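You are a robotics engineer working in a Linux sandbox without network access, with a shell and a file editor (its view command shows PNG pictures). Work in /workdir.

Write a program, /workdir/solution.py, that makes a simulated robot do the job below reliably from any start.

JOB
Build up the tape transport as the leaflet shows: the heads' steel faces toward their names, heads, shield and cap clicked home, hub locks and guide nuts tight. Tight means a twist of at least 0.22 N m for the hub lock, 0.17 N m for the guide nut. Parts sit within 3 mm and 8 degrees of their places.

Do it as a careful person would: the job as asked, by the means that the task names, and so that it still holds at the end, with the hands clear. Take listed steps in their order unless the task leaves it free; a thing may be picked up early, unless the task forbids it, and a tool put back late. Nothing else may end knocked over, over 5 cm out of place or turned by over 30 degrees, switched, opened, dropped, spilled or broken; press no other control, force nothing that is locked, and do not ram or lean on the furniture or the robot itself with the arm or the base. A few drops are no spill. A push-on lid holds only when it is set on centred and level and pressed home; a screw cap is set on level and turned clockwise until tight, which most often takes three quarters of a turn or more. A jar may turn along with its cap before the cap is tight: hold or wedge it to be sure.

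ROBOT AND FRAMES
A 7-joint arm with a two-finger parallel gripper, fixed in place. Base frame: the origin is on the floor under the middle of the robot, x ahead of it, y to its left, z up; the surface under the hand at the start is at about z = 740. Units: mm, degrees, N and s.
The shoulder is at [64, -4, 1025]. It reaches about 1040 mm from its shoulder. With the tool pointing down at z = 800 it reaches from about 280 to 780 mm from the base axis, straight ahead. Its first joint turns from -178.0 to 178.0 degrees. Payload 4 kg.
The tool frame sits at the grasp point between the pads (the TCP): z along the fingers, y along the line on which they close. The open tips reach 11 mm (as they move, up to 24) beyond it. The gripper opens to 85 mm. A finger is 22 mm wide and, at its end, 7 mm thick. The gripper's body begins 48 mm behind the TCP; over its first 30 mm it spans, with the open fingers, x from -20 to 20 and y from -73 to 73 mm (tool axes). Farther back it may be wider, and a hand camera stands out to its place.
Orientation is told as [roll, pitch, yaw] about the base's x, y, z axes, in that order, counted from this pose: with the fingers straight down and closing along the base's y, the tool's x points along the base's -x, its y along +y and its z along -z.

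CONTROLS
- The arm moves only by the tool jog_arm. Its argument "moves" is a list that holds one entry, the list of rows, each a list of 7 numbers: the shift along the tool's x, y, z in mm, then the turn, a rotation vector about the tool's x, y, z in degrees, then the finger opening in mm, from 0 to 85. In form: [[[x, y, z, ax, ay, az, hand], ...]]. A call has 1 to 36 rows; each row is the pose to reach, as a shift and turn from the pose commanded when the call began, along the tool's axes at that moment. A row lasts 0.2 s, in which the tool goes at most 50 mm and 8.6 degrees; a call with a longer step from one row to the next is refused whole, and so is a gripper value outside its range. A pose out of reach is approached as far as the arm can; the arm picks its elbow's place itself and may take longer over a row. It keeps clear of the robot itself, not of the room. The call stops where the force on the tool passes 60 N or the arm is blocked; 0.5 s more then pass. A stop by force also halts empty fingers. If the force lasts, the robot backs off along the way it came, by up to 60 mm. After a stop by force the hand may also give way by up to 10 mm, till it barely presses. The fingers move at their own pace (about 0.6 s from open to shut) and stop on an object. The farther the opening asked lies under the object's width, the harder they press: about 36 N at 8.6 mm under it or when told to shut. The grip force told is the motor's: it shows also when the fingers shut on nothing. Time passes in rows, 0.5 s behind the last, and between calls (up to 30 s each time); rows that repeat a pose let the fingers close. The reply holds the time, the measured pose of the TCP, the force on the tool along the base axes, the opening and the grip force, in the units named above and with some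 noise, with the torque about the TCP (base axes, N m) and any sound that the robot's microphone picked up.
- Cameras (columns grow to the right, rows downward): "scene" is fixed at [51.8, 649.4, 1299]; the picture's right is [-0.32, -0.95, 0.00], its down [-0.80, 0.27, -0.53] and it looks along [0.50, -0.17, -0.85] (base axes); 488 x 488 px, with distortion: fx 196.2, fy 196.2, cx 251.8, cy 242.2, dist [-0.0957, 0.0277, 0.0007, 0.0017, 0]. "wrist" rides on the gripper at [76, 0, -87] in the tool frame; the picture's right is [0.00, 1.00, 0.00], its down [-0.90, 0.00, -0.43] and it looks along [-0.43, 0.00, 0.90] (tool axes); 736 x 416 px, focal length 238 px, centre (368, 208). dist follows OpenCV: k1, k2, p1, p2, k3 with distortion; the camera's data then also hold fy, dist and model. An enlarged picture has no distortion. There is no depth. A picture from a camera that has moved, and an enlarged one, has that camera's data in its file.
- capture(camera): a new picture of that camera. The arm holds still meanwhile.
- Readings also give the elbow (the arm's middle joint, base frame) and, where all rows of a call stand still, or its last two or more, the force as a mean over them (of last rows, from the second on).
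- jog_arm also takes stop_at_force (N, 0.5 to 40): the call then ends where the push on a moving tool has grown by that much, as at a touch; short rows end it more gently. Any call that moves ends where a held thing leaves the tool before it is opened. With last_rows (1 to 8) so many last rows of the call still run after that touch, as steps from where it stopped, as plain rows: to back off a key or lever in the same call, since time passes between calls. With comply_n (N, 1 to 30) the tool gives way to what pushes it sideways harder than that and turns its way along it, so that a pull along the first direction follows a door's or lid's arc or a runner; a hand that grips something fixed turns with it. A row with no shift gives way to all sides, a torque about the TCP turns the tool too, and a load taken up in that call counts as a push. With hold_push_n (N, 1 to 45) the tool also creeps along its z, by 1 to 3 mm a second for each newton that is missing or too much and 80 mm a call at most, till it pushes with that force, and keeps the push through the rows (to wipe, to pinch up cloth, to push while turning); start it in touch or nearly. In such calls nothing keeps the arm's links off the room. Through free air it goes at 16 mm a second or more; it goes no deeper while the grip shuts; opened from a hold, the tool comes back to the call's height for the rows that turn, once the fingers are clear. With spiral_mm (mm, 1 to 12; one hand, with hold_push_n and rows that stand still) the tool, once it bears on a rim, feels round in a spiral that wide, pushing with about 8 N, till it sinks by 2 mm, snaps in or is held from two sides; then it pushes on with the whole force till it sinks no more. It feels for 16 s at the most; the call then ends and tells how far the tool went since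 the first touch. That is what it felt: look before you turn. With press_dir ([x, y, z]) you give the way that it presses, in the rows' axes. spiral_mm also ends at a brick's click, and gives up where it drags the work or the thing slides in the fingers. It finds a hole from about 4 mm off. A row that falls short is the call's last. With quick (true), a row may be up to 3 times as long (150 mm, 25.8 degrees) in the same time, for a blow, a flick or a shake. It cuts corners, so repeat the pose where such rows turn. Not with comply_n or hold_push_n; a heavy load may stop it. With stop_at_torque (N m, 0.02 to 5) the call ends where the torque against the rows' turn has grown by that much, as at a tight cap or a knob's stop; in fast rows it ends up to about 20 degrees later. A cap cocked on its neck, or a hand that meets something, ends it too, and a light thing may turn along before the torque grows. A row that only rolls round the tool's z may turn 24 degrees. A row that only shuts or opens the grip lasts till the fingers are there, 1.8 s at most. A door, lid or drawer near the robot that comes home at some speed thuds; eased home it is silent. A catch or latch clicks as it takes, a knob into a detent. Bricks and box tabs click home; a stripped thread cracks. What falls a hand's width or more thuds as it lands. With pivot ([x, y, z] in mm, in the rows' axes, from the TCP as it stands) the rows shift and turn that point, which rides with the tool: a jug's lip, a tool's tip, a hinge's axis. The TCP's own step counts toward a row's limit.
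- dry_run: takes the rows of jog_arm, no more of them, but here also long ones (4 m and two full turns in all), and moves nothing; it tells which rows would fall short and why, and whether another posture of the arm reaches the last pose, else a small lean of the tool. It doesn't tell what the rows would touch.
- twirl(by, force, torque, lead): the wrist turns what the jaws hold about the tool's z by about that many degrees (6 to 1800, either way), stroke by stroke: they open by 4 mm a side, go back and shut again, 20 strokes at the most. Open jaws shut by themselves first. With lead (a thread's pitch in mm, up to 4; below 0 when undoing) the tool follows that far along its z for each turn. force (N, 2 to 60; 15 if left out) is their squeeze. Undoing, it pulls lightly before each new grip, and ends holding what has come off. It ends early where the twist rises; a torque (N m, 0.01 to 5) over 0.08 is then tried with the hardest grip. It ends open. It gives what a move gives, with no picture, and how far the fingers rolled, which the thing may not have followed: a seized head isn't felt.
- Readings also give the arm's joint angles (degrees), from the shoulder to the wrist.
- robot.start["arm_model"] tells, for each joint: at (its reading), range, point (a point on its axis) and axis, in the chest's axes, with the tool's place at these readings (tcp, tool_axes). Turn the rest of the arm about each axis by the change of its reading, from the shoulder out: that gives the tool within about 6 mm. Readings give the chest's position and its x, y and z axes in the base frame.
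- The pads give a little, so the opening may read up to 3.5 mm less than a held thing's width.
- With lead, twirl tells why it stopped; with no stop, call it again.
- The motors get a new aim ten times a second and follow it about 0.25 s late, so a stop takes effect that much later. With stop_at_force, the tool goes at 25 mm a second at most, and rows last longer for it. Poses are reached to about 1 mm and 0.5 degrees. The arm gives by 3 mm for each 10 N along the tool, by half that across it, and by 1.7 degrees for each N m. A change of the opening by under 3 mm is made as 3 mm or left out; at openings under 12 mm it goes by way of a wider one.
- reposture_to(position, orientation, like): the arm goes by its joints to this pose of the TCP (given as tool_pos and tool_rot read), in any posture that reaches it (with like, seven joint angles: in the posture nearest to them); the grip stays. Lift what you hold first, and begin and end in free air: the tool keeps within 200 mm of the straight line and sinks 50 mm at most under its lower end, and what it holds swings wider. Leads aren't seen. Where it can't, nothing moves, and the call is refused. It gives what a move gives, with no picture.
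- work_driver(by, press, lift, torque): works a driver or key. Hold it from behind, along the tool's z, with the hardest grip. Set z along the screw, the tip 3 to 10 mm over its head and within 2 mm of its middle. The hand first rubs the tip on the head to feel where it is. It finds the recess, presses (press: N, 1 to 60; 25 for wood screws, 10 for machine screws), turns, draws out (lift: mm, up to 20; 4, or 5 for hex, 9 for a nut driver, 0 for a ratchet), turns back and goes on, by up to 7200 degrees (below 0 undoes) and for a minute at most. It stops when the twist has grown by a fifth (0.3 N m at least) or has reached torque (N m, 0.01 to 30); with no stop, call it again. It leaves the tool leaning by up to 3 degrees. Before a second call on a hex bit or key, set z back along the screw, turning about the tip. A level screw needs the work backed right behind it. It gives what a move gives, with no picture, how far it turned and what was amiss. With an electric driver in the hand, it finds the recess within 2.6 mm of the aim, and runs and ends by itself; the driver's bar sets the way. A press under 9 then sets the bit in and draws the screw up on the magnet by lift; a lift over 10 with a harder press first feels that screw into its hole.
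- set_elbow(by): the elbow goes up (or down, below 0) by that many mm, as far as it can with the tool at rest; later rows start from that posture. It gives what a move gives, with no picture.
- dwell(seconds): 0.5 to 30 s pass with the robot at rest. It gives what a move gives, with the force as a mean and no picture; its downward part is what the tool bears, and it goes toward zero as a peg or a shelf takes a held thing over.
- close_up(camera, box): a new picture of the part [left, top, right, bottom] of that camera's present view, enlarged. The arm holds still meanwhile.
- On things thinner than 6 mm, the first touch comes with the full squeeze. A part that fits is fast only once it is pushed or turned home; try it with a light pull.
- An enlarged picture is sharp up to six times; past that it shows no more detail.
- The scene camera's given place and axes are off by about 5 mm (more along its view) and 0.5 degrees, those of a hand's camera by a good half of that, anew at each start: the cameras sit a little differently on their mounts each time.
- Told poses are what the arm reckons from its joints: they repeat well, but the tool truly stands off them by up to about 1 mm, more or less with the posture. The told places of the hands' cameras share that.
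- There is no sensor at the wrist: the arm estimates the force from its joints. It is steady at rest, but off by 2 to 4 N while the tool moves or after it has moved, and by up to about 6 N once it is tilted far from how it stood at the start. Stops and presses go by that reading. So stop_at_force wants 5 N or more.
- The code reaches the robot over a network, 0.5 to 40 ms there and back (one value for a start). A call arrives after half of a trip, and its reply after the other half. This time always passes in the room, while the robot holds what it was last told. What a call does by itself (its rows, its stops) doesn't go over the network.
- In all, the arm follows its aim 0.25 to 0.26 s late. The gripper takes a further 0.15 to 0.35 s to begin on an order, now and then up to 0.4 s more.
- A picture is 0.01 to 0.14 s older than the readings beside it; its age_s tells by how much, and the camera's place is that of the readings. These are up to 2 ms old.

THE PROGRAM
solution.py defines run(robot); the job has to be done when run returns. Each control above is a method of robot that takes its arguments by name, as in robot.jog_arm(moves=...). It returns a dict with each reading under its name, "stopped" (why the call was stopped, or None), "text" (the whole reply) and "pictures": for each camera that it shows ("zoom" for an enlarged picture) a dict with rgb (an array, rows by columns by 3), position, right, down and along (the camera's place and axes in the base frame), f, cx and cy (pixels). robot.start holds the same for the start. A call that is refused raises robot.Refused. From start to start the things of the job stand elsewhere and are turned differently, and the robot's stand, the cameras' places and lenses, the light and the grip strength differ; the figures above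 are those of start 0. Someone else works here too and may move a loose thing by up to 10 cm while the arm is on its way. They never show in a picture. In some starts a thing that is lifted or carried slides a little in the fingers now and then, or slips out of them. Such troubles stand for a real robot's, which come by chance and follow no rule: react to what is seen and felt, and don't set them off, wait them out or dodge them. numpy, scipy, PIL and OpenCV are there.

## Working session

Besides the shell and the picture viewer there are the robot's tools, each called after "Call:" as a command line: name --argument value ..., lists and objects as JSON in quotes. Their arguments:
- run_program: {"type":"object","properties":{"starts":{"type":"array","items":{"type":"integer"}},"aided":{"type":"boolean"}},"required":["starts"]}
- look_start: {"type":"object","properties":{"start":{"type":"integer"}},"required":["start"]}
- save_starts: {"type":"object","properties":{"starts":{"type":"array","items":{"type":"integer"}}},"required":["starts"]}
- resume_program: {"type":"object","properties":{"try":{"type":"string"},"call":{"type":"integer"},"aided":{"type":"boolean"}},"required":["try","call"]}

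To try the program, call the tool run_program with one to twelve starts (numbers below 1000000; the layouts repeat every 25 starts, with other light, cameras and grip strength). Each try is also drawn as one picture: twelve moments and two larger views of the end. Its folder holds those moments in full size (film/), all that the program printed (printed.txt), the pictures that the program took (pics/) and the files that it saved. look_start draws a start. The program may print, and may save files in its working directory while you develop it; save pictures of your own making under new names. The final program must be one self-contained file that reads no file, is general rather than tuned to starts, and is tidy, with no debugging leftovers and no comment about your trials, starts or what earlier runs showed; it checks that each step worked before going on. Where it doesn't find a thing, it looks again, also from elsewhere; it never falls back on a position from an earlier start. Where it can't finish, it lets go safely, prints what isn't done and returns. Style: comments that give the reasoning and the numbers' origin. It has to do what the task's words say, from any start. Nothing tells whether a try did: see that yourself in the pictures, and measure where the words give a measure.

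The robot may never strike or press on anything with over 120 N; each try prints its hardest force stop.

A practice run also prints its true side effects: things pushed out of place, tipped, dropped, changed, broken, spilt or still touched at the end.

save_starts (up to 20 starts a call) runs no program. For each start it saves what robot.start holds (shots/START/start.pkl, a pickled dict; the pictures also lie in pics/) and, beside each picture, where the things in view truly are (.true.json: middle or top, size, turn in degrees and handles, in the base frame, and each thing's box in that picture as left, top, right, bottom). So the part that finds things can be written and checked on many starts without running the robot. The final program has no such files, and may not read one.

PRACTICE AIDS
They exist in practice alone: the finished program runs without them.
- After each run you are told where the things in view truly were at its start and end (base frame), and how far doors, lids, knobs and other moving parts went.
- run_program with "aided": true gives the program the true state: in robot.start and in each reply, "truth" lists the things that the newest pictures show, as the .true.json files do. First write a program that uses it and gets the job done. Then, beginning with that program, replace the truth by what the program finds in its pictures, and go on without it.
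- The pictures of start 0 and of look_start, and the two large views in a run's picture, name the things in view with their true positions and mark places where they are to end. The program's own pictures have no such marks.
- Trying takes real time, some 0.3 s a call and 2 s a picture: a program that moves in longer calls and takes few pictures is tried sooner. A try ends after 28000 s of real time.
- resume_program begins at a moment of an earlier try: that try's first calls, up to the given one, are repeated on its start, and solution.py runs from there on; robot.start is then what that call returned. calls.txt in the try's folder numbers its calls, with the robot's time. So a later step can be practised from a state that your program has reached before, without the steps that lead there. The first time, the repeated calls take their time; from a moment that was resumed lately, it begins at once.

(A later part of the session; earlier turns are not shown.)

View /workdir/view/a.png

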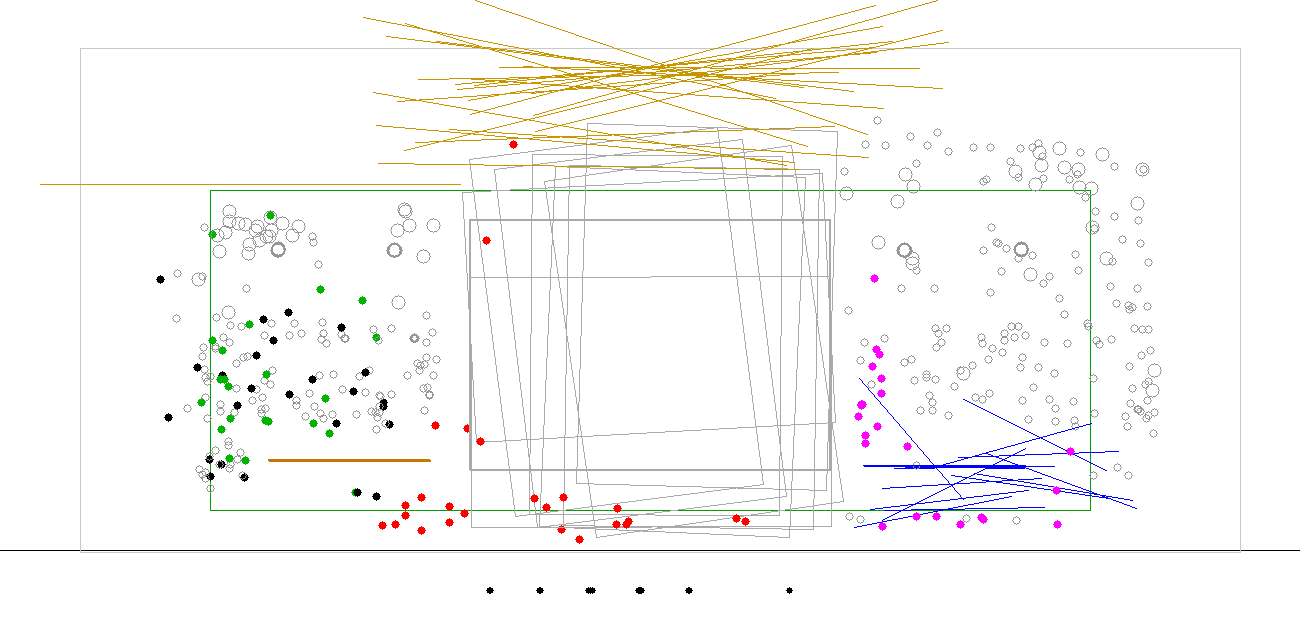

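Call:
run_program --starts '[22,23,24,48,49]'

```text
start 22: the program ran to its end; ended at 1242 s after 435 calls; force stops 0; side effects: none; picture: runs/062_start22/film.png
truly, at the start (base frame, mm): transport deck middle [424.0, 410.0, 794.0], turned -45.0 degrees; reel table middle [311.0, 658.0, 758.0], turned -45.0 degrees; hub adaptor middle [250.0, 756.0, 763.0], turned -33.0 degrees; guide flange middle [233.0, 540.0, 752.0], turned 47.0 degrees; guide flange middle [240.0, 617.0, 752.0], turned -127.0 degrees; guide sleeve middle [37.0, 642.0, 756.0], turned -35.0 degrees; reel table middle [700.0, 336.0, 758.0], turned -48.0 degrees; hub adaptor middle [762.0, 36.0, 755.0], turned 19.0 degrees; guide flange middle [641.0, 272.0, 752.0], turned 118.0 degrees; guide flange middle [779.0, 160.0, 752.0], turned -140.0 degrees; guide sleeve middle [598.0, 194.0, 756.0], turned -48.0 degrees; pinch roller middle [689.0, 104.0, 756.0], turned -46.0 degrees; hub lock middle [149.0, 712.0, 756.0], turned -59.0 degrees; guide nut middle [151.0, 586.0, 754.0], turned 109.0 degrees; hub lock middle [834.0, 189.0, 754.0], turned 45.0 degrees; guide nut middle [748.0, 250.0, 754.0], turned -172.0 degrees
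truly, at the end (base frame, mm): transport deck middle [424.0, 410.0, 794.0], turned -45.0 degrees; reel table middle [311.0, 658.0, 758.0], turned -45.0 degrees; hub adaptor middle [250.0, 756.0, 763.0], turned -33.0 degrees; guide flange middle [233.0, 540.0, 752.0], turned 47.0 degrees; guide flange middle [240.0, 617.0, 752.0], turned -127.0 degrees; guide sleeve middle [37.0, 642.0, 756.0], turned -34.0 degrees; reel table middle [700.0, 336.0, 758.0], turned -48.0 degrees; hub adaptor middle [762.0, 36.0, 755.0], turned 19.0 degrees; guide flange middle [641.0, 272.0, 752.0], turned 118.0 degrees; guide flange middle [779.0, 160.0, 752.0], turned -140.0 degrees; guide sleeve middle [600.0, 195.0, 756.0], turned -49.0 degrees; pinch roller middle [689.0, 104.0, 756.0], turned -46.0 degrees; hub lock middle [149.0, 712.0, 756.0], turned -59.0 degrees; guide nut middle [151.0, 586.0, 754.0], turned 109.0 degrees; hub lock middle [834.0, 189.0, 754.0], turned 45.0 degrees; guide nut middle [748.0, 250.0, 754.0], turned -172.0 degrees
Setback: no erase head was found
Setback: something lies on the chosen spot
All parts are fitted.

start 23: the program ran to its end; ended at 327 s after 148 calls; force stops 0; side effects: none; picture: runs/062_start23/film.png
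truly, at the start (base frame, mm): transport deck middle [490.0, -60.0, 794.0], turned -90.0 degrees; reel table middle [533.0, 192.0, 758.0], turned 7.0 degrees; hub adaptor middle [585.0, 312.0, 763.0], turned -90.0 degrees; guide flange middle [562.0, 413.0, 744.0], turned 144.0 degrees; guide flange middle [357.0, 385.0, 750.0], turned 107.0 degrees; guide sleeve middle [495.0, 269.0, 756.0], turned 161.0 degrees; reel table middle [585.0, -315.0, 758.0], turned -90.0 degrees; hub adaptor middle [669.0, -452.0, 760.0], turned 111.0 degrees; guide flange middle [369.0, -327.0, 752.0], turned 162.0 degrees; guide flange middle [502.0, -349.0, 752.0], turned -138.0 degrees; guide sleeve middle [579.0, -442.0, 756.0], turned -12.0 degrees; pinch roller middle [689.0, -338.0, 748.0], turned 86.0 degrees; hub lock middle [422.0, 328.0, 756.0], turned -43.0 degrees; guide nut middle [429.0, 211.0, 754.0], turned 49.0 degrees; hub lock middle [487.0, -403.0, 756.0], turned 8.0 degrees; guide nut middle [490.0, -511.0, 751.0], turned 69.0 degrees
truly, at the end (base frame, mm): transport deck middle [490.0, -60.0, 794.0], turned -90.0 degrees; reel table middle [533.0, 192.0, 758.0], turned 7.0 degrees; hub adaptor middle [585.0, 312.0, 763.0], turned -90.0 degrees; reel table middle [585.0, -315.0, 758.0], turned -90.0 degrees; hub adaptor middle [669.0, -452.0, 760.0], turned 111.0 degrees; guide flange middle [369.0, -327.0, 752.0], turned 162.0 degrees; guide flange middle [502.0, -349.0, 752.0], turned -138.0 degrees; guide sleeve middle [579.0, -442.0, 756.0], turned -12.0 degrees; pinch roller middle [689.0, -338.0, 748.0], turned 86.0 degrees; hub lock middle [422.0, 328.0, 756.0], turned -43.0 degrees; hub lock middle [487.0, -403.0, 756.0], turned 8.0 degrees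; guide nut middle [490.0, -511.0, 751.0], turned 69.0 degrees; head shield middle [460.0, -50.0, 828.0], turned 90.0 degrees; roller cap middle [441.0, -292.0, 754.0], turned 36.0 degrees; green bench mat middle [485.0, -60.0, 749.0], turned -90.0 degrees; transport leaflet middle [789.0, -4.0, 873.0], turned -96.0 degrees
All parts are fitted.

start 24: the program ran to its end; ended at 416 s after 181 calls; force stops 0; side effects: none; picture: runs/062_start24/film.png
truly, at the start (base frame, mm): transport deck middle [424.0, 410.0, 794.0], turned -45.0 degrees; reel table middle [311.0, 658.0, 758.0], turned -45.0 degrees; hub adaptor middle [246.0, 768.0, 763.0], turned 59.0 degrees; guide flange middle [263.0, 581.0, 752.0], turned -45.0 degrees; guide flange middle [85.0, 697.0, 751.0], turned -136.0 degrees; guide sleeve middle [182.0, 556.0, 756.0], turned 173.0 degrees; reel table middle [668.0, 282.0, 758.0], turned -134.0 degrees; hub adaptor middle [869.0, 166.0, 755.0], turned 151.0 degrees; guide flange middle [560.0, 27.0, 749.0], turned -29.0 degrees; guide flange middle [810.0, 105.0, 744.0], turned -5.0 degrees; guide sleeve middle [720.0, 116.0, 756.0], turned 81.0 degrees; pinch roller middle [718.0, -8.0, 748.0], turned -59.0 degrees; hub lock middle [135.0, 620.0, 756.0], turned -165.0 degrees; guide nut middle [45.0, 605.0, 754.0], turned -112.0 degrees; hub lock middle [809.0, 286.0, 748.0], turned -34.0 degrees; guide nut middle [669.0, 156.0, 754.0], turned -45.0 degrees
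truly, at the end (base frame, mm): transport deck middle [424.0, 410.0, 794.0], turned -45.0 degrees; reel table middle [311.0, 658.0, 758.0], turned -45.0 degrees; hub adaptor middle [246.0, 768.0, 763.0], turned 59.0 degrees; guide flange middle [263.0, 581.0, 752.0], turned -45.0 degrees; guide flange middle [85.0, 697.0, 751.0], turned -136.0 degrees; guide sleeve middle [182.0, 556.0, 756.0], turned 173.0 degrees; reel table middle [668.0, 282.0, 758.0], turned -134.0 degrees; hub adaptor middle [869.0, 166.0, 755.0], turned 151.0 degrees; guide flange middle [560.0, 27.0, 749.0], turned -29.0 degrees; guide flange middle [810.0, 105.0, 744.0], turned -5.0 degrees; guide sleeve middle [720.0, 116.0, 756.0], turned 81.0 degrees; pinch roller middle [718.0, -8.0, 748.0], turned -59.0 degrees; hub lock middle [135.0, 620.0, 756.0], turned -165.0 degrees; guide nut middle [45.0, 605.0, 754.0], turned -112.0 degrees; hub lock middle [809.0, 286.0, 748.0], turned -34.0 degrees; guide nut middle [669.0, 156.0, 754.0], turned -45.0 degrees
All parts are fitted.

start 48: the program ran to its end; ended at 346 s after 156 calls; force stops 0; side effects: none; picture: runs/062_start48/film.png
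truly, at the start (base frame, mm): transport deck middle [490.0, -60.0, 794.0], turned -90.0 degrees; reel table middle [533.0, 192.0, 758.0], turned 7.0 degrees; hub adaptor middle [585.0, 312.0, 763.0], turned -90.0 degrees; guide flange middle [562.0, 413.0, 744.0], turned 144.0 degrees; guide flange middle [357.0, 385.0, 750.0], turned 107.0 degrees; guide sleeve middle [495.0, 269.0, 756.0], turned 161.0 degrees; reel table middle [585.0, -315.0, 758.0], turned -90.0 degrees; hub adaptor middle [669.0, -452.0, 760.0], turned 111.0 degrees; guide flange middle [369.0, -327.0, 752.0], turned 162.0 degrees; guide flange middle [502.0, -349.0, 752.0], turned -138.0 degrees; guide sleeve middle [579.0, -442.0, 756.0], turned -12.0 degrees; pinch roller middle [689.0, -338.0, 748.0], turned 86.0 degrees; hub lock middle [422.0, 328.0, 756.0], turned -43.0 degrees; guide nut middle [429.0, 211.0, 754.0], turned 49.0 degrees; hub lock middle [487.0, -403.0, 756.0], turned 8.0 degrees; guide nut middle [490.0, -511.0, 751.0], turned 69.0 degrees
truly, at the end (base frame, mm): transport deck middle [490.0, -60.0, 794.0], turned -90.0 degrees; reel table middle [533.0, 192.0, 758.0], turned 7.0 degrees; hub adaptor middle [585.0, 312.0, 763.0], turned -90.0 degrees; guide flange middle [357.0, 385.0, 750.0], turned 106.0 degrees; reel table middle [585.0, -315.0, 758.0], turned -90.0 degrees; hub adaptor middle [669.0, -452.0, 760.0], turned 111.0 degrees; guide flange middle [369.0, -327.0, 752.0], turned 162.0 degrees; guide flange middle [502.0, -349.0, 752.0], turned -138.0 degrees; guide sleeve middle [579.0, -442.0, 756.0], turned -12.0 degrees; pinch roller middle [689.0, -338.0, 748.0], turned 86.0 degrees; hub lock middle [422.0, 328.0, 756.0], turned -43.0 degrees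; guide nut middle [429.0, 211.0, 754.0], turned 49.0 degrees; hub lock middle [487.0, -403.0, 756.0], turned 8.0 degrees; guide nut middle [490.0, -511.0, 751.0], turned 69.0 degrees; black erase head middle [459.0, -9.0, 804.0], turned -90.0 degrees; red record head middle [459.0, -51.0, 804.0], turned -90.0 degrees
All parts are fitted.

start 49: the program ran to its end; ended at 396 s after 174 calls; force stops 0; side effects: none; picture: runs/062_start49/film.png
truly, at the start (base frame, mm): transport deck middle [424.0, 410.0, 794.0], turned -45.0 degrees; reel table middle [311.0, 658.0, 758.0], turned -45.0 degrees; hub adaptor middle [246.0, 768.0, 763.0], turned 59.0 degrees; guide flange middle [263.0, 581.0, 752.0], turned -45.0 degrees; guide flange middle [85.0, 697.0, 751.0], turned -136.0 degrees; guide sleeve middle [182.0, 556.0, 756.0], turned 173.0 degrees; reel table middle [668.0, 282.0, 758.0], turned -134.0 degrees; hub adaptor middle [869.0, 166.0, 755.0], turned 151.0 degrees; guide flange middle [560.0, 27.0, 749.0], turned -29.0 degrees; guide flange middle [810.0, 105.0, 744.0], turned -5.0 degrees; guide sleeve middle [720.0, 116.0, 756.0], turned 81.0 degrees; pinch roller middle [718.0, -8.0, 748.0], turned -59.0 degrees; hub lock middle [135.0, 620.0, 756.0], turned -165.0 degrees; guide nut middle [45.0, 605.0, 754.0], turned -112.0 degrees; hub lock middle [809.0, 286.0, 748.0], turned -34.0 degrees; guide nut middle [669.0, 156.0, 754.0], turned -45.0 degrees
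truly, at the end (base frame, mm): transport deck middle [424.0, 410.0, 794.0], turned -45.0 degrees; reel table middle [311.0, 658.0, 758.0], turned -45.0 degrees; hub adaptor middle [246.0, 768.0, 763.0], turned 59.0 degrees; guide flange middle [263.0, 581.0, 752.0], turned -45.0 degrees; guide flange middle [85.0, 697.0, 751.0], turned -136.0 degrees; guide sleeve middle [182.0, 556.0, 756.0], turned 173.0 degrees; reel table middle [668.0, 282.0, 758.0], turned -134.0 degrees; hub adaptor middle [869.0, 166.0, 755.0], turned 151.0 degrees; guide flange middle [560.0, 27.0, 749.0], turned -29.0 degrees; guide flange middle [810.0, 105.0, 744.0], turned -5.0 degrees; guide sleeve middle [720.0, 116.0, 756.0], turned 81.0 degrees; pinch roller middle [718.0, -8.0, 748.0], turned -59.0 degrees; hub lock middle [135.0, 620.0, 756.0], turned -165.0 degrees; guide nut middle [45.0, 605.0, 754.0], turned -112.0 degrees; hub lock middle [809.0, 286.0, 748.0], turned -34.0 degrees; guide nut middle [669.0, 156.0, 754.0], turned -45.0 degrees
All parts are fitted.
```

```bash
cd /workdir; grep -v "^  locate\|^  review\|^  down\|^  close" runs/062_start22/log.txt | cut -c1-210 | head -70; grep -h "slot" runs/062_start2[34]/log.txt | sed 's/np.float[0-9]*//g; s/ head//g' | cut -c1-200
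```

```text
  JOINTS [  44.58   30.08    0.     80.19   -0.07   69.65 -140.85] [74.5, 36.9, 53.1, 81.5, -29.7, 76.2, -116.3] (np.float64(0.7909326142092103), 0.10000477165769756)
  JOINTS [ 52.17  31.04   0.    78.7    0.07  70.34 131.6 ] [25.5, 39.7, -49.4, 77.5, 30.0, 76.2, 108.5] (np.float64(0.5830850342213604), 0.1407322626296984)
deck [423.59 410.75 788.27  -0.07  -0.01 -44.92] mount [-2.88  0.8  -1.85  0.01 -0.22  0.11] 0.71 t=67 call=30 F=[ 0.6 -0.3 -0.5] w=85.1 
  DONE t=67 call=30 F=[ 0.6 -0.3 -0.5] w=85.1  0.1 22:10:50 {}
  slot [('erase head', np.float64(0.01)), ('erase head', np.float64(0.0)), ('record head', np.float64(0.01)), ('record head', np.float64(0.0)), ('play head', np.float64(0.01)), ('play head', np.float64(0.0))]
  slot [('erase head', np.float64(0.02)), ('erase head', np.float64(0.02)), ('record head', np.float64(0.02)), ('record head', np.float64(0.01)), ('play head', np.float64(0.02)), ('play head', np.float64(0.01))
  slot [('erase head', np.float64(0.02)), ('erase head', np.float64(0.01)), ('record head', np.float64(0.01)), ('record head', np.float64(0.01)), ('play head', np.float64(0.01)), ('play head', np.float64(0.01))
erase head inspect 2 0.13 rival 0.13 (was 0.27) [227.33 855.8  748.8 ] moved [-11.66 -15.97   1.05] up [0.34 0.38 0.86] d003_inspect t=112 call=38 F=[ 2.4 -1.8 -1.8] w=85.1 
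  search; lacking {'erase head': 1} d004_search
  search; lacking {'erase head': 1} d005_search
  search; lacking {'erase head': 1} d006_search
  search; lacking {'erase head': 1} d007_search
  search; lacking {'erase head': 1} d008_search
  search; lacking {} d009_search
erase head inspect 2 0.12 rival 0.12 (was 0.34) [609.6  -19.59 748.21] moved [-16.62 -15.73  -6.25] up [-0.17 -0.22  0.96] d010_inspect t=234 call=68 F=[ 0.7  0.6 -1.7] w=85.1 
  DONE t=234 call=68 F=[ 0.7  0.6 -1.7] w=85.1  0.0 22:12:41 {'erase head': 1}
  search; lacking {} d011_search
  slot [('erase head', np.float64(0.01)), ('erase head', np.float64(0.0)), ('record head', np.float64(0.01)), ('record head', np.float64(0.0)), ('play head', np.float64(0.01)), ('play head', np.float64(0.0))]
  slot [('erase head', np.float64(0.02)), ('erase head', np.float64(0.02)), ('record head', np.float64(0.01)), ('record head', np.float64(0.01)), ('play head', np.float64(0.01)), ('play head', np.float64(0.01))
  slot [('erase head', np.float64(0.04)), ('erase head', np.float64(0.03)), ('record head', np.float64(0.03)), ('record head', np.float64(0.02)), ('play head', np.float64(0.03)), ('play head', np.float64(0.02))
erase head inspect 2 0.18 rival 0.17 (was 0.27) [199.92 387.37 747.  ] moved [15.95 10.48 -0.98] up [-0. -0.  1.] d013_inspect t=294 call=91 F=[ 2.4 -0.6 -0.6] w=85.1 
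  search; lacking {'erase head': 1} d014_search
  search; lacking {'erase head': 1} d015_search
  search; lacking {'erase head': 1} d016_search
  search; lacking {'erase head': 1} d017_search
  search; lacking {'erase head': 1} d018_search
  search; lacking {} d019_search
erase head inspect 2 0.10 rival 0.10 (was 0.32) [119.81 466.22 744.17] moved [ 12.5  -17.07  -2.91] up [-0.29 -0.06  0.95] d020_inspect t=411 call=121 F=[ 1.1 -2.2 -1.5] w=85.1 
  search; lacking {'erase head': 1} d021_search
  search; lacking {'erase head': 1} d022_search
  search; lacking {'erase head': 1} d023_search
  search; lacking {'erase head': 1} d024_search
  search; lacking {} d025_search
erase head inspect 2 0.10 rival 0.10 (was 0.28) [835.5  226.96 760.31] moved [17.33 15.22  6.5 ] up [-0.   -0.17  0.99] d026_inspect t=507 call=147 F=[ 2.9 -1.7 -2.7] w=85.1 
  search; lacking {'erase head': 1} d027_search
  search; lacking {} d028_search
erase head inspect 2 0.19 rival 0.17 (was 0.26) [990.54 241.63 751.89] moved [-1.66 -2.38 -4.62] up [-0.07 -0.93 -0.36] d029_inspect t=556 call=159 F=[ 1.3 -0.9 -2.5] w=85.1 
  JOINTS [ 90.47  46.38   0.    68.31   2.51  35.39 -49.02] [90.6, 46.4, 0.4, 68.4, 2.0, 35.3, -48.6] (np.float64(4.091527276461855), 0.4053972644689713)
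  JOINTS [97.51 47.46  0.   66.32  7.9  36.76 30.57] [89.3, 48.9, -17.3, 65.8, 28.5, 39.3, 17.8] (np.float64(4.973820726540719), 0.19049069336535673)
  search; lacking {'erase head': 1} d030_search
  search; lacking {} d031_search
erase head inspect 2 0.12 rival 0.11 (was 0.25) [820.49 166.38 753.4 ] moved [8.84 7.05 4.83] up [-0.28 -0.28  0.92] d032_inspect t=603 call=172 F=[ 3.1 -0.6 -1.2] w=85.1 
SETBACK no erase head was found t=603 call=172 F=[ 3.1 -0.6 -1.2] w=85.1  [788.7 157.3 837.7] 
  search; lacking {} d033_search
  slot [('erase head', np.float64(0.01)), ('erase head', np.float64(0.0)), ('record head', np.float64(0.01)), ('record head', np.float64(0.0)), ('play head', np.float64(0.01)), ('play head', np.float64(0.0))]
  slot [('erase head', np.float64(0.02)), ('erase head', np.float64(0.02)), ('record head', np.float64(0.02)), ('record head', np.float64(0.01)), ('play head', np.float64(0.02)), ('play head', np.float64(0.01))
  slot [('erase head', np.float64(0.02)), ('erase head', np.float64(0.01)), ('record head', np.float64(0.01)), ('record head', np.float64(0.01)), ('play head', np.float64(0.01)), ('play head', np.float64(0.01))
erase head inspect 2 0.21 rival 0.17 (was 0.26) [249.56 858.15 742.15] moved [  4.21 -14.82  -5.43] up [0.37 0.26 0.89] d035_inspect t=662 call=194 F=[ 2.9 -0.8 -3.5] w=85.1 
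  search; lacking {'erase head': 1} d036_search
  search; lacking {'erase head': 1} d037_search
  search; lacking {'erase head': 1} d038_search
  search; lacking {'erase head': 1} d039_search
  search; lacking {} d040_search
erase head inspect 2 0.12 rival 0.11 (was 0.26) [612.42 -22.09 747.52] moved [-17.1  -15.27  -7.81] up [-0.   -0.22  0.98] d041_inspect t=762 call=220 F=[ 1.9 -1.7 -0.9] w=85.1 
  search; lacking {'erase head': 1} d042_search
  search; lacking {} d043_search
erase head inspect 2 0.13 rival 0.12 (was 0.34) [134.04 452.55 745.65] moved [-3.07  5.71 -1.52] up [-0.05  0.07  1.  ] d044_inspect t=806 call=234 F=[ 2.5  1.2 -1.4] w=85.1 
  search; lacking {'erase head': 1} d045_search
  search; lacking {'erase head': 1} d046_search
  search; lacking {'erase head': 1} d047_search
  search; lacking {} d048_search
guide sleeve inspect 2 0.14 rival 0.07 (was 0.33) [117.11 448.03 732.74] moved [-11.26  -2.31 -18.74] up [0.67 0.71 0.21] d049_inspect t=879 call=254 F=[ 1.8 -0.1 -1.9] w=85.1 
erase head inspect 2 0.69 rival 0.52 (was 0.61) [141.41 632.37 757.92] moved [-0.37 -0.19  0.01] up [ 1. -0. -0.] d050_inspect t=888 call=258 F=[ 0.8 -0.3 -4. ] w=85.1 
  plan c=10.8 lean 45/45 t=24 open=39 to deck hold [ -7.78   1.    30.95   0.   135.     0.  ]
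  last 0.83/0.88 [ 0.31  0.11 -0.01] d051_last
  grip 24 t=905 call=263 F=[ 2.3 -3.  -1.6] w=23.6  33.2
  hold 0.84 [-0.27 -0.16  0.  ] [-0.02 -1.3  -0.03] d052_hold t=913 call=266 F=[ 2.8 -2.5 -1.6] w=23.6 
  put left 3.3 [-0.1  -0.32  3.27] t=921 call=272 F=[ 1.8 -2.  -1.4] w=23.6 stopped in row 10: the force on the tool changed by as much as was asked; t 
  put left 3.1 [-0.   -0.42  3.07] t=922 call=273 F=[ 1.8 -3.6  5.8] w=23.6  
  push [ 0.1  -0.32 -7.07] [1.7, -5.9, 11.5] True 23.6
  slot [('erase', (0.02)), ('erase', (0.04)), ('record', (0.02)), ('record', (0.04)), ('play', (0.02)), ('play', (0.04))]
  slot [('erase', (0.01)), ('erase', (0.03)), ('record', (0.01)), ('record', (0.02)), ('play', (0.01)), ('play', (0.02))]
  slot [('erase', (0.09)), ('erase', (0.18)), ('record', (0.06)), ('record', (0.18)), ('play', (0.18)), ('play', (0.65))]
  slot [('erase', (0.01)), ('erase', (0.0)), ('record', (0.01)), ('record', (0.0)), ('play', (0.01)), ('play', (0.0))]
  slot [('erase', (0.02)), ('erase', (0.02)), ('record', (0.02)), ('record', (0.01)), ('play', (0.02)), ('play', (0.01))]
  slot [('erase', (0.1)), ('erase', (0.18)), ('record', (0.07)), ('record', (0.18)), ('play', (0.23)), ('play', (0.69))]
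```

```bash
cd /workdir; ls; ls dev; wc -l dev/p?*.py; ls runs | tail -20
```

```text
__pycache__
dev
dev_ctx4
dev_old
pics
runs
shots
solution.py
start0
view
bak
bak11
base.py
bundle.py
consensus.pkl
dbg.py
deck0.py
deckfit.pkl
decks.pkl
draw.py
e1.py
e10.py
e11.py
e12.py
e13.py
e14.py
e15.py
e16.py
e17.py
e2.py
e3.py
e4.py
e5.py
e6.py
e7.py
e8.py
e9.py
ed.py
headcheck.py
k.py
l.sh
last_solution.py
lib0.py
m.py
mat0.py
mats.pkl
mk.sh
mkfinal.py
mont.py
mount3.pkl
p0_head.py
p1_arm.py
p2_cam.py
p3_shape.py
p4_parts.py
p5_find.py
p6_world.py
p7_look.py
p8_plan.py
p9_work.py
q.sh
rect.py
resume.txt
s.py
surveys.txt
t.py
t2.py
t3.py
t4.py
t5.py
t6.py
thead.py
things0.pkl
things12.pkl
things13.pkl
things16.pkl
things19.pkl
things2.pkl
things5.pkl
things7.pkl
things9.pkl
tr.py
tstock.py
util.py
v.py
x.py
    85 dev/p0_head.py
   182 dev/p1_arm.py
   106 dev/p2_cam.py
   260 dev/p3_shape.py
   208 dev/p4_parts.py
   237 dev/p5_find.py
    64 dev/p6_world.py
   256 dev/p7_look.py
   194 dev/p8_plan.py
   483 dev/p9_work.py
  2075 total
059_start111
059_start112
059_start113
059_start114
059_start120
060_start100
060_start101
060_start102
060_start103
060_start105
060_start108
060_start21
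060_start22
060_start23
060_start24
062_start22
062_start23
062_start24
062_start48
062_start49
```

```bash
cd /workdir; cat dev/p9*.py
```

```text
class Finder(Planner):
    """Keeps track of the things: looks at them from close by, and searches for those that have moved."""

    def loose(self, kind=None):
        return [thing for thing in self.things if thing.kind.grips and thing is not self.held
                and kind in (None, thing.kind) and not (thing.seat and thing.seat.base is DECK)]

    def lose(self, thing):
        self.things.remove(thing)
        self.dropped.add(thing.kind)
        self.held = None

    def look_around(self, point, half, without=None, distance=190, earlier=()):
        """Two enlarged pictures of a point, from directions well apart, also from those of earlier ones."""
        turns = [hanging(outward(point), lean, roll) for lean in (-15, 0, 15, 30, 45) for roll in range(-135, 136, 45)]
        tools = np.array([self.stance(R, point, distance + more) for more in (0, 80) for R in turns])
        eyes, rolls = (tools @ self.camera)[:, :3, 3], self.arm.kin.joints(tools)[:, 6]
        sights = unit(eyes - point)
        costs = self.arm.kin.strain(tools) + np.repeat((0, 1.5), len(turns)) + ((1 - sights[:, 2]) / 0.25) ** 2
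        costs[~self.relief(margin=10).clears(tools, self.outline(85), 20)] = np.inf
        for shape, pose in self.covers(without):
            costs += 6 * shape.hides(apply(inv(pose), point), apply(inv(pose), eyes))
        views = []
        for _ in range(2):
            again = sum(10 * np.exp((sights @ unit(view.pose[:3, 3] - point) - 1) / 0.09)
                        for view in (*earlier, *views))
            best = np.argmin(costs + again + np.abs(rolls - self.arm.reply["joint angles"][6]) / 150)
            if np.isinf(costs[best]):
                raise Setback("a place could not be looked at")
            self.travel(tools[best], None if self.held else 85)
            views.append(self.picture(point, half))
        return views

    def review(self, views, without=None):
        """Corrects the poses of the loose things that two of these pictures show, and forgets those that are gone."""
        for thing in self.loose():
            covers, points = self.covers(thing), apply(thing.pose, thing.shape.points[::10])
            showing = [view for view in views if view.sees(points, covers).mean() > 0.8]
            if thing is not without and not thing.seat and len(showing) > 1:
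                pose = settle(thing.shape, thing.pose, showing, covers, reach=4)
                score = judge(thing.kind, pose, showing, covers)
                DEBUG('review', thing.kind.name, round(score, 2), round(thing.score, 2), (pose - thing.pose)[:3, 3])
                if score > 0.8 * thing.kind.sure:
                    thing.pose = self.rested(thing.shape, pose)
                elif score < 0.4 * thing.kind.sure:
                    self.things.remove(thing)

    def rank(self, thing, views):
        """The ways in which a part may lie at its place, as (score, pose), best first; flat ones are favoured."""
        kind, shape, covers = thing.kind, thing.shape, self.covers(thing)
        starts = [guess for footing in self.footings(kind, thing.middle, thing)
                  for guess in guesses(kind, views, footing, 16, covers, 4 if kind.round else 10)]
        free = [settle(shape, guess, views, covers) for guess in (thing.pose, *starts)]
        ranked = [(0.85 * judge(kind, pose, views, covers), pose) for pose in free]
        for pose in [self.rested(shape, pose) for pose in free] + [self.rested(shape, pose, 15) for pose in free[:2]]:
            pose = fit_pose(shape, pose, views, (2, 1.2, 0.6), covers, (pose, np.eye(4), RESTING))
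            ranked.append((judge(kind, pose, views, covers), pose))
        return sorted(ranked, key=lambda found: -found[0])

    def inspect(self, thing):
        """Tells whether a loose part is there, and finds its pose: from more and more sides, until no other comes near."""
        kind, views, thing.doubtful = thing.kind, [], False
        for _ in range(3):
            views += self.look_around(thing.middle, thing.shape.size + 60, thing, earlier=views)
            self.review(views[-2:], thing)
            (score, pose), *others = self.rank(thing, views)
            same = pose @ kind.alike
            rival = max((other for other, T in others if min(apart(T, U)[1] for U in same) > 25), default=0)
            DEBUG('inspect', thing, score, pose, views, self, rival)
            if score < 0.5 * kind.sure or score > max(1.25 * rival, 0.85 * kind.sure):
                break
        twins = [other for other in self.things if other.kind is kind and other is not thing]
        likeliest = max(HEADS if kind in HEADS else [kind], key=lambda k: judge(k, pose, views, self.covers(thing)))
        if score < 0.7 * kind.sure or likeliest is not kind or any(map(Thing(kind, pose).overlaps, twins)):
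            self.things.remove(thing)
            self.mistaken.append(thing)
            return False
        if thing.sided and pose[:3, 2] @ thing.pose[:3, 2] < 0:
            pose = pose @ kind.alike[-1]
        thing.pose, thing.score = pose, score
        return True

    def dispel_doubts(self):
        """Inspects each doubtful find, as a mistaken one would stand in for the true part and hem in others."""
        for thing in self.loose():
            if thing.doubtful and thing in self.things:
                self.inspect(thing)

    def read_rack(self):
        """Looks from close by which heads stand in the rack, and which way round."""
        kinds = [kind for kind in HEADS if self.lacking(kind) or self.loose(kind)]
        rack = next((thing for thing in self.things if thing.kind is RACK), None)
        if not kinds or not rack:
            return
        views, covers = self.find_again(rack), [(rack.shape, rack.pose)]
        for xy in SLOTS:
            finds = []
            for seat in [seat for kind in kinds for seat in rack_seats(kind, xy)]:
                home = self.seat_pose(seat)
                pose = fit_pose(seat.kind.shape, home, views, (2, 1.2, 0.7), covers, (home, home, SEATED))
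                finds.append(Thing(seat.kind, home, judge(seat.kind, pose, views, covers), seat))
            DEBUG('slot', [(find.kind.name, round(find.score, 2)) for find in finds], self, views)
            found = max(finds, key=lambda find: find.score)
            if found.score > 0.8 * found.kind.sure:
                for thing in self.loose():
                    if thing.kind is found.kind or thing.overlaps(found):
                        self.things.remove(thing)
                self.things.append(found)

    def search(self, place=None):
        """Looks for the things whose places are not known: round a place, or over the whole table."""
        if place is None:
            views, earlier = self.overview(self.vantage)[0], self.first_views
        else:
            views, earlier = self.look_around(self.ground(place), 190, distance=300), None
        self.review(views)
        self.take_stock(views, earlier)
        DEBUG('search', self, views)
        return views

    def hunt(self, views, done, places=()):
        """Makes sure of what an overview has shown. Until `done`, then looks at what it leaves open and at more places."""
        with contextlib.suppress(Setback):       # the table can be searched all the same
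            self.read_rack()
        self.dispel_doubts()
        for place in () if done() else (*self.strays(views), *places):
            if not done() and np.hypot(*place[:2]) < 1000:
                self.search(place)
                self.dispel_doubts()

    def complete_stock(self):
        """A part that stayed unknown until its turn might be knocked by the hand meanwhile."""
        self.hunt(self.first_views, lambda: not any(map(self.lacking, STOCK)))

    def choose(self, seat):
        """The loose part of the right kind that lies nearest to its seat; those that gave trouble come last.

        One that fell onto the deck comes first, as it may lie in the others' way.
        """
        self.dispel_doubts()
        if not self.loose(seat.kind) or (self.lacking(seat.kind) and seat.kind in self.dropped):
            ring = [(-250, 0), (250, 0), (0, -150), (0, 170), (-380, -120), (380, -120),
                    (-420, 140), (420, 140), (-560, 0), (560, 0)]
            self.hunt(self.search(), lambda: self.loose(seat.kind), apply(self.mat.pose, [(*xy, 0) for xy in ring]))
        if not self.loose(seat.kind):
            self.mistaken.clear()
            raise Setback(f"no {seat.kind.name} was found", weight=5)
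        return min(self.loose(seat.kind), key=lambda thing: np.linalg.norm(thing.middle - self.seat_pose(seat)[:3, 3])
                   + 1000 * sum(np.linalg.norm(thing.middle - T[:3, 3]) < 45 for T in self.snags)
                   - 5000 * (thing.middle[2] > DECK_TOP - 4))

    def locate(self, base, views, guess=None):
        """Measures where the deck or the rack stands, and tells whether that worked; what sits on it goes along."""
        covers, guess = self.covers(base), base.pose if guess is None else guess
        slides = (0,) if base is self.deck else range(-18, 19, 6)       # the rack's long edges fit anywhere along it
        poses = [fit_pose(base.shape, T, views, (3, 2, 1.2, 0.8, 0.5), covers, (T, T, STANDING))
                 for T in (guess @ shift(x) for x in slides)]
        fits = [(edge_support(base.shape, T, views, covers, least=0.03), T) for T in poses]
        score, pose = max(fits, key=lambda found: found[0])
        DEBUG('locate', base, score, pose, views, covers, self)
        if score > 0.4:
            for thing in self.things:
                if thing.seat and thing.seat.base is base.kind:
                    thing.pose = pose @ inv(base.pose) @ thing.pose
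            base.pose = pose
        return score > 0.4

    def find_again(self, base):
        """Measures the deck or the rack anew from high above, and gives the pictures."""
        views = self.look_around(base.middle, base.shape.size + 80, base, distance=340)
        if not self.locate(base, views):
            _, guess = identify(base.kind, views, np.r_[base.middle[:2], MAT_TOP], 120)[0]
            if not self.locate(base, views, guess):
                raise Setback(f"the {base.kind.name} was not found")
        return views

    def height_on(self, thing, seat):
        """How far above its seat the camera finds a part."""
        home, covers, found = self.seat_pose(seat), self.covers(thing), []
        views = self.look_around(thing.middle, 1.5 * thing.shape.size + 30, thing)
        for height in np.arange(0, seat.depth + 3, 3):
            guess = home @ shift(z=height)
            pose = fit_pose(thing.shape, guess, views, (2, 1.2, 0.7), covers, (guess, guess, SEATED))
            found.append((edge_support(thing.shape, pose, views, covers, slack=0.7), pose))
        score, pose = max(found, key=lambda item: item[0])
        DEBUG('verify', thing, score, home, pose, views, self, [round(s, 2) for s, _ in found])
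        x, y, height = apply(inv(home), pose[:3, 3])
        if not thing.fast and (score < 0.45 or math.hypot(x, y) > 3.5):       # about 0.75 if it is there, 0.2 if not
            thing.seat = None          # it most likely lies close by, and is looked for there first
            self.dropped.add(thing.kind)
            raise Setback(f"the {thing.kind.name} is not on its seat")
        thing.pose = home @ shift(z=height * (height > 1.5))
        return height


class Fitter(Finder):
    """Takes the parts and fits them, and checks each step by camera and by feel."""

    thickness = 0.0        # the opening read with the part in the hand

    def slipped(self):
        return self.arm.width < self.thickness - 4

    def close_in(self, T, axis):
        """Friction leaves the tool about 0.4 mm beside its aim; where it is more, a nudge takes that out."""
        arm = self.arm
        if not arm.follow(line(arm.aim, T, 12) + [T]):
            raise Setback("the hand was stopped on its way down", T[:3, 3])
        for _ in range(3):
            miss = T[:3, 3] - arm.pose[:3, 3]
            if np.linalg.norm(np.cross(miss, axis)) < 0.5:
                break
            aim = frame(p=0.7 * miss) @ arm.aim
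            arm.follow([along(axis, 2, aim), aim, aim])
        DEBUG('close', T, self)

    def descend(self, tool):
        """Brings the open fingers down round a part, feeling for anything in their way."""
        arm = self.arm
        for force in (8, 12):          # the second try rules out a stop by the force reading's own drift
            if arm.pose[2, 3] < tool[2, 3] + 23 or arm.move(shift(z=22) @ tool, 10, stop_at_force=force):
                arm.move(frame(p=(tool - arm.pose)[:3, 3]) @ arm.aim, 2.5, stop_at_force=force)
            DEBUG('down', tool, self)
            if apart(arm.pose, tool)[0] < 2.5:
                return
        self.snags.append(tool)
        raise Setback("the fingers met something", tool[:3, 3])

    def pick(self, thing, start, grasp, thickness, opening):
        """Takes a part after a last look from just above it, as it may have been moved meanwhile."""
        arm, covers, name = self.arm, self.covers(thing), thing.kind.name
        self.travel(shift(z=40) @ start @ grasp, opening)
        view = self.picture(thing.middle, 1.8 * thing.shape.size + 8)
        pose = fit_pose(thing.shape, start, [view], (2.5, 1.5, 0.9, 0.5), covers, (start, np.eye(4), RESTING))
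        score = judge(thing.kind, pose, [view], covers)
        DEBUG('last', thing, score, start, pose, view, self)
        if score < 0.45 * thing.score or apart(pose, start)[0] > 3.5:
            self.snags.append(start @ grasp)
            raise Setback(f"the {name} has moved")
        tool = frame(p=(pose - start)[:3, 3]) @ start @ grasp
        self.descend(tool)
        arm.grip(max(thickness - 9, 0))        # the hardest grip
        DEBUG('grip', thickness, self)
        if not -3.5 < arm.width - thickness < 2:       # the pads give by up to 3.5 mm
            arm.grip(opening)
            self.snags.append(tool)
            raise Setback(f"the {name} did not lie right between the fingers")
        x, _, z = apply(inv(arm.pose), tool[:3, 3])
        self.held, self.hold, self.thickness, thing.seat = thing, shift(x=x, z=z) @ inv(grasp), arm.width, None
        arm.clicked, self.taken = False, None
        aside = frame(p=self.way_out(thing) + UP) @ arm.aim
        DEBUG('aside', (aside - arm.aim)[:3, 3])
        arm.follow(line(arm.aim, aside, 3) + line(aside, shift(z=24) @ aside, 6))

    def check_hold(self, view):
        """Measures how the part lies between the pads, which fix all but its slide and turn along them."""
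        thing, tool, covers = self.held, self.arm.pose, self.covers()
        known, _ = tool @ self.hold, view.covers.pop()
        middle = frame(p=apply(self.hold, thing.shape.middle))

        def fitted(guess, spreads):
            pose = fit_pose(thing.shape, guess, [view], (2.5, 1.5, 0.9, 0.5), covers, (guess, tool, spreads))
            return edge_support(thing.shape, pose, [view], covers), pose

        score, pose = fitted(known, GRIPPED)
        fits = [(score + 0.08, pose)]
        if score < 0.55 or apart(pose, known)[0] > 2.5:
            fits += [fitted(tool @ middle @ frame(turn(Y, pitch), (x, 0, 0)) @ inv(middle) @ self.hold, SLID)
                     for x in range(-9, 10, 3) for pitch in (-24, -12, 0, 12, 24)]
        if thing.kind in HEADS:
            fits.append(fitted(known @ frame(turn(UP, 180), (0, -2, 0)), GRIPPED))       # face and back mistaken
        score, pose = max(fits, key=lambda found: found[0])
        DEBUG('hold', thing, score, known, pose, view, self)
        self.hold = inv(tool) @ pose
        view.covers.append((thing.shape, pose))

    def line_up(self, base, local, depth):
        """Brings the held part over its place on a base, measures both, and gives the tool's pose for that place."""
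        arm = self.arm
        height = max(depth + 12, 62 - local[2, 3]) if base is self.deck else depth + 12       # the posts are 52 mm high
        for found in (base is self.mat, True):
            hover = along(base.pose[:3, 2], height, base.pose @ local @ inv(self.hold))
            if not self.slipped():
                self.travel(hover, least_rise=max(0, hover[2, 3] - arm.aim[2, 3]))
            if self.slipped():
                raise Setback(f"the {self.held.kind.name} slipped out")
            view = self.picture(apply(arm.pose @ self.hold, self.held.shape.middle), 1.8 * self.held.shape.size + 10)
            self.check_hold(view)
            place = apply(base.pose, local[:3, 3])
            if base is self.mat or self.locate(base, [view, self.picture(place, 190)]) or found:
                return base.pose @ local @ inv(self.hold)
            self.find_again(base)

    def put(self, pose, seat):
        """Lowers the held part to a pose on a seat or on the mat, and lets go."""
        arm, thing, base = self.arm, self.held, self.base_of(seat) if seat else self.mat
        local = inv(base.pose) @ pose
        depth = seat.mouth - local[2, 3] if seat else 0

        def left():
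            return axis @ (arm.pose - tool)[:3, 3]

        def on_rim():
            return seat and not arm.clicked and not self.slipped() and left() > depth - seat.entry

        for blind in (False, True, True):
            tool, axis = self.line_up(base, local, depth), base.pose[:3, 2]
            near = along(axis, depth + 4, tool)
            room = self.relief(margin=0).clears(near[None], hand_points(round(arm.width)), 0)[0]
            if apart(arm.pose, near)[1] > 30 or not room:
                raise Setback(f"the {thing.kind.name} has turned in the fingers")
            self.close_in(near, axis)
            for force in (7, 11):          # the force reading is off by up to 4 N in motion, 6 N with a leaning tool
                if left() > 1.5 and not self.slipped():
                    arm.move(along(axis, -left() - 1.5, arm.aim), 1.3, stop_at_force=force)
                    DEBUG('put', left(), tool, self)
            if not seat and left() > 4 and self.taken is None:       # stopped at a second spot too, it just hangs low
                self.taken = pose[:3, 3]
                raise Setback("something lies on the chosen spot", self.taken)
            if blind and on_rim():
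                arm.feel(-axis, 16 if seat.click else 8)
                DEBUG('put', left(), tool, self)
            # Held by one end, a part would turn in the fingers; it is pushed home once it has been let go.
            centred = np.linalg.norm(np.cross((arm.pose - tool)[:3, 3], axis)) < 4.5 and abs(self.hold[0, 3]) < 40
            if seat and seat.click and centred and not self.slipped() and (blind or not on_rim()):
                arm.push(-axis, 36)        # push fits take up to 30 N
                DEBUG('put', left(), tool, self)
            if not on_rim():
                return self.let_go(seat)
        raise Setback(f"the {thing.kind.name} would not go onto its seat")

    def let_go(self, seat):
        arm, thing = self.arm, self.held
        thing.pose = self.seat_pose(seat) if seat else self.rested(thing.shape, arm.pose @ self.hold)
        thing.seat, thing.fast, self.held = seat, arm.clicked and seat is not None and seat.click, None
        arm.grip(self.thickness + 8)
        arm.move(shift(z=30 + (seat.depth if seat else 0)) @ arm.aim, 10)

    def set_down(self):
        """Lays the held part on an open spot of the mat, the way it hangs in the hand."""
        thing = self.held
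        goal = self.mat_goal(thing, spins(UP, range(0, 360, 30)) @ (self.arm.pose @ self.hold)[:3, :3])
        for gap in (0, 4, 10, 20):        # the fingertips may stand out below it
            lifted = Goal(shift(z=gap) @ goal.poses, goal.costs)
            put = self.landing(self.relief(thing), lifted, inv(self.hold), self.thickness, 99)
            if put is not None:
                return self.put(*put[1:])
        raise Setback(f"no spot was found for the {thing.kind.name}")

    def nudge(self, thing):
        """Moves a part that the fingers can't get round, and leaves it to be looked for again."""
        arm, (start, stroke) = self.arm, self.plan_nudge(thing, 35)
        self.travel(shift(z=40) @ start, 0)
        self.snags.append(start)
        arm.move(shift(z=2) @ start, 2.5, stop_at_force=7)
        arm.move(shift(z=-2) @ arm.aim)          # on the part's top, 2 mm of the arm's give press with 7 N
        arm.move(frame(p=stroke) @ arm.aim, 4, stop_at_force=15)
        DEBUG('nudged', (arm.pose - start)[:3, 3], arm.reply["force"], arm.reply["stopped"])
        self.lose(thing)
        raise Setback(f"the {thing.kind.name} had to be pushed free", thing.middle + stroke)

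    def bring(self, seat):
        """Gets a part onto its seat, by way of the mat or the rack where it has to be taken anew."""
        for _ in range(4):
            thing = self.choose(seat)
            if thing.seat:
                self.height_on(thing, thing.seat)
            elif not self.inspect(thing):
                raise Setback(f"the {seat.kind.name} is not where it was", thing.middle)
            taking, putting = self.plan(thing, seat) or self.nudge(thing)
            self.pick(thing, *taking)
            self.put(*putting)
            if thing.seat is seat:
                return thing
        raise Setback(f"the {seat.kind.name} could not be turned the right way")

    def straddle(self, thing, seat, tips, opening):
        """Brings the fingertips to a height over a seat, with the tool along its post."""
        local = seat.pose @ shift(z=tips + reach_of(opening)) @ frame(spins(UP, range(0, 360, 15)) @ FLIP)
        tools = self.deck.pose @ local
        best = self.cheapest(self.relief(thing, margin=1), tools, self.effort(tools, 25), [opening])
        if best is None:
            raise Setback(f"there is no room for the hand at the {thing.kind.name}")
        self.travel(shift(z=35) @ tools[best], opening)
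        self.locate(self.deck, [self.picture(thing.middle, 190)])
        self.descend(self.deck.pose @ local[best])

    def screw(self, thing, seat, height):
        """Turns a part down its thread until the twist rises.

        A call gives it two turns or more; the locks need just over three, the nuts six.
        """
        self.straddle(thing, seat, height + 3.5, thing.kind.grips[0][3] + 12)
        for _ in range(3):
            stopped = self.arm.note(self.robot.twirl(by=1800, force=20, torque=seat.torque, lead=seat.pitch))["stopped"]
            DEBUG('screw', seat, self)
            if stopped:
                break
        thing.fast = "torque" in (stopped or "")
        self.arm.move(shift(z=35) @ self.arm.aim, 10)

    def push_home(self, thing, seat, height):
        """Pushes on a part's top with the fingertips, to both sides of its post; tells whether it is home then."""
        arm, home, top = self.arm, self.seat_pose(seat), thing.shape.points[:, 2].max()
        self.straddle(thing, seat, height + top + 5, 12)
        arm.clicked = False
        arm.push(-home[:3, 2], 36 if seat.click else 12)
        left = apply(inv(home) @ arm.pose, reach_of(12) * UP)[2] - top
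        DEBUG('pushed', left, self.arm.clicked)
        thing.fast = arm.clicked if seat.click else left < 1.5
        arm.move(shift(z=30 + seat.depth) @ arm.aim, 10)
        return thing.fast

    def fit(self, seat):
        """One step of the leaflet: done when the camera, the click or the twist says so."""
        thing = next((thing for thing in self.things if thing.seat is seat), None) or self.bring(seat)
        for doubt in (2.5, 2.5, 4):        # the camera may be 2 mm out; a second stop by torque outweighs that
            height = self.height_on(thing, seat)
            if seat.torque:
                if thing.fast and height < doubt:
                    return
                self.screw(thing, seat, height)
                # A thread holds its part 4 to 6 mm up at first. One that turns freely down on its seat has not caught.
                if not thing.fast and height < 1.7:
                    thing.pose, thing.sided, thing.seat = thing.pose @ thing.kind.alike[-1], True, None
                    raise Setback(f"the {thing.kind.name} has to be turned over")
            elif thing.fast or (height < 1.5 and not seat.click) or self.push_home(thing, seat, height):
                return
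        if not seat.torque:
            thing.seat = None          # it is taken off and put on anew
        raise Setback(f"the {thing.kind.name} did not go home", thing.middle)

    def recover(self, place):
        """Gets the hand free after a setback, and looks at the place where it happened."""
        arm = self.arm
        if self.held and self.slipped():
            thing, place = self.held, apply(arm.pose @ self.hold, self.held.shape.middle)
            seat = next(seat for seat in STEPS if not any(other.seat is seat for other in self.things))
            if seat.kind is thing.kind and np.hypot(*apply(inv(self.seat_pose(seat)), place)[:2]) < 8:
                return self.let_go(seat)         # it may have dropped onto its post
            self.lose(thing)
        arm.move(arm.raised(arm.aim, 30), 10)
        if place is not None and self.deck:
            self.search(place)
        if self.held:
            self.set_down()

    def persist(self, step, *args):
        """Begins a step again after each setback, up to 20 times; tells whether it got done."""
        place, setbacks = None, 0
        while setbacks < 20:
            try:
                if setbacks:
                    self.recover(place)
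                step(*args)
                self.dropped, self.snags = set(filter(self.lacking, self.dropped)), []
                DEBUG('done', self)
                return True
            except (Setback, self.robot.Refused, np.linalg.LinAlgError) as trouble:
                print("Setback:", trouble)
                DEBUG('setback', trouble, self)
                place = getattr(trouble, "place", None)
                setbacks += getattr(trouble, "weight", 1)
        return False

    def withdraw(self):
        """Puts down whatever is still in the hand, and lifts the hand clear."""
        arm = self.arm
        if self.held and not self.persist(self.recover, None):
            arm.move(shift(z=MAT_TOP - arm.aim[2, 3]) @ arm.aim, 3, stop_at_force=8)       # on whatever is below
            arm.grip(self.thickness + 8)
        arm.move(arm.raised(arm.aim, max(1020 - arm.aim[2, 3], 1)))


def run(robot):
    """Follows the leaflet as far as it can: a later part would hem in the seat of one that was left out."""
    fitter, steps = Fitter(robot), list(STEPS)
    if fitter.persist(fitter.survey):
        fitter.persist(fitter.complete_stock)
        while steps and fitter.persist(fitter.fit, steps[0]):
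            steps.pop(0)
    fitter.withdraw()
    print("Not fitted: " + ", ".join(seat.kind.name for seat in steps) if steps else "All parts are fitted.")
```

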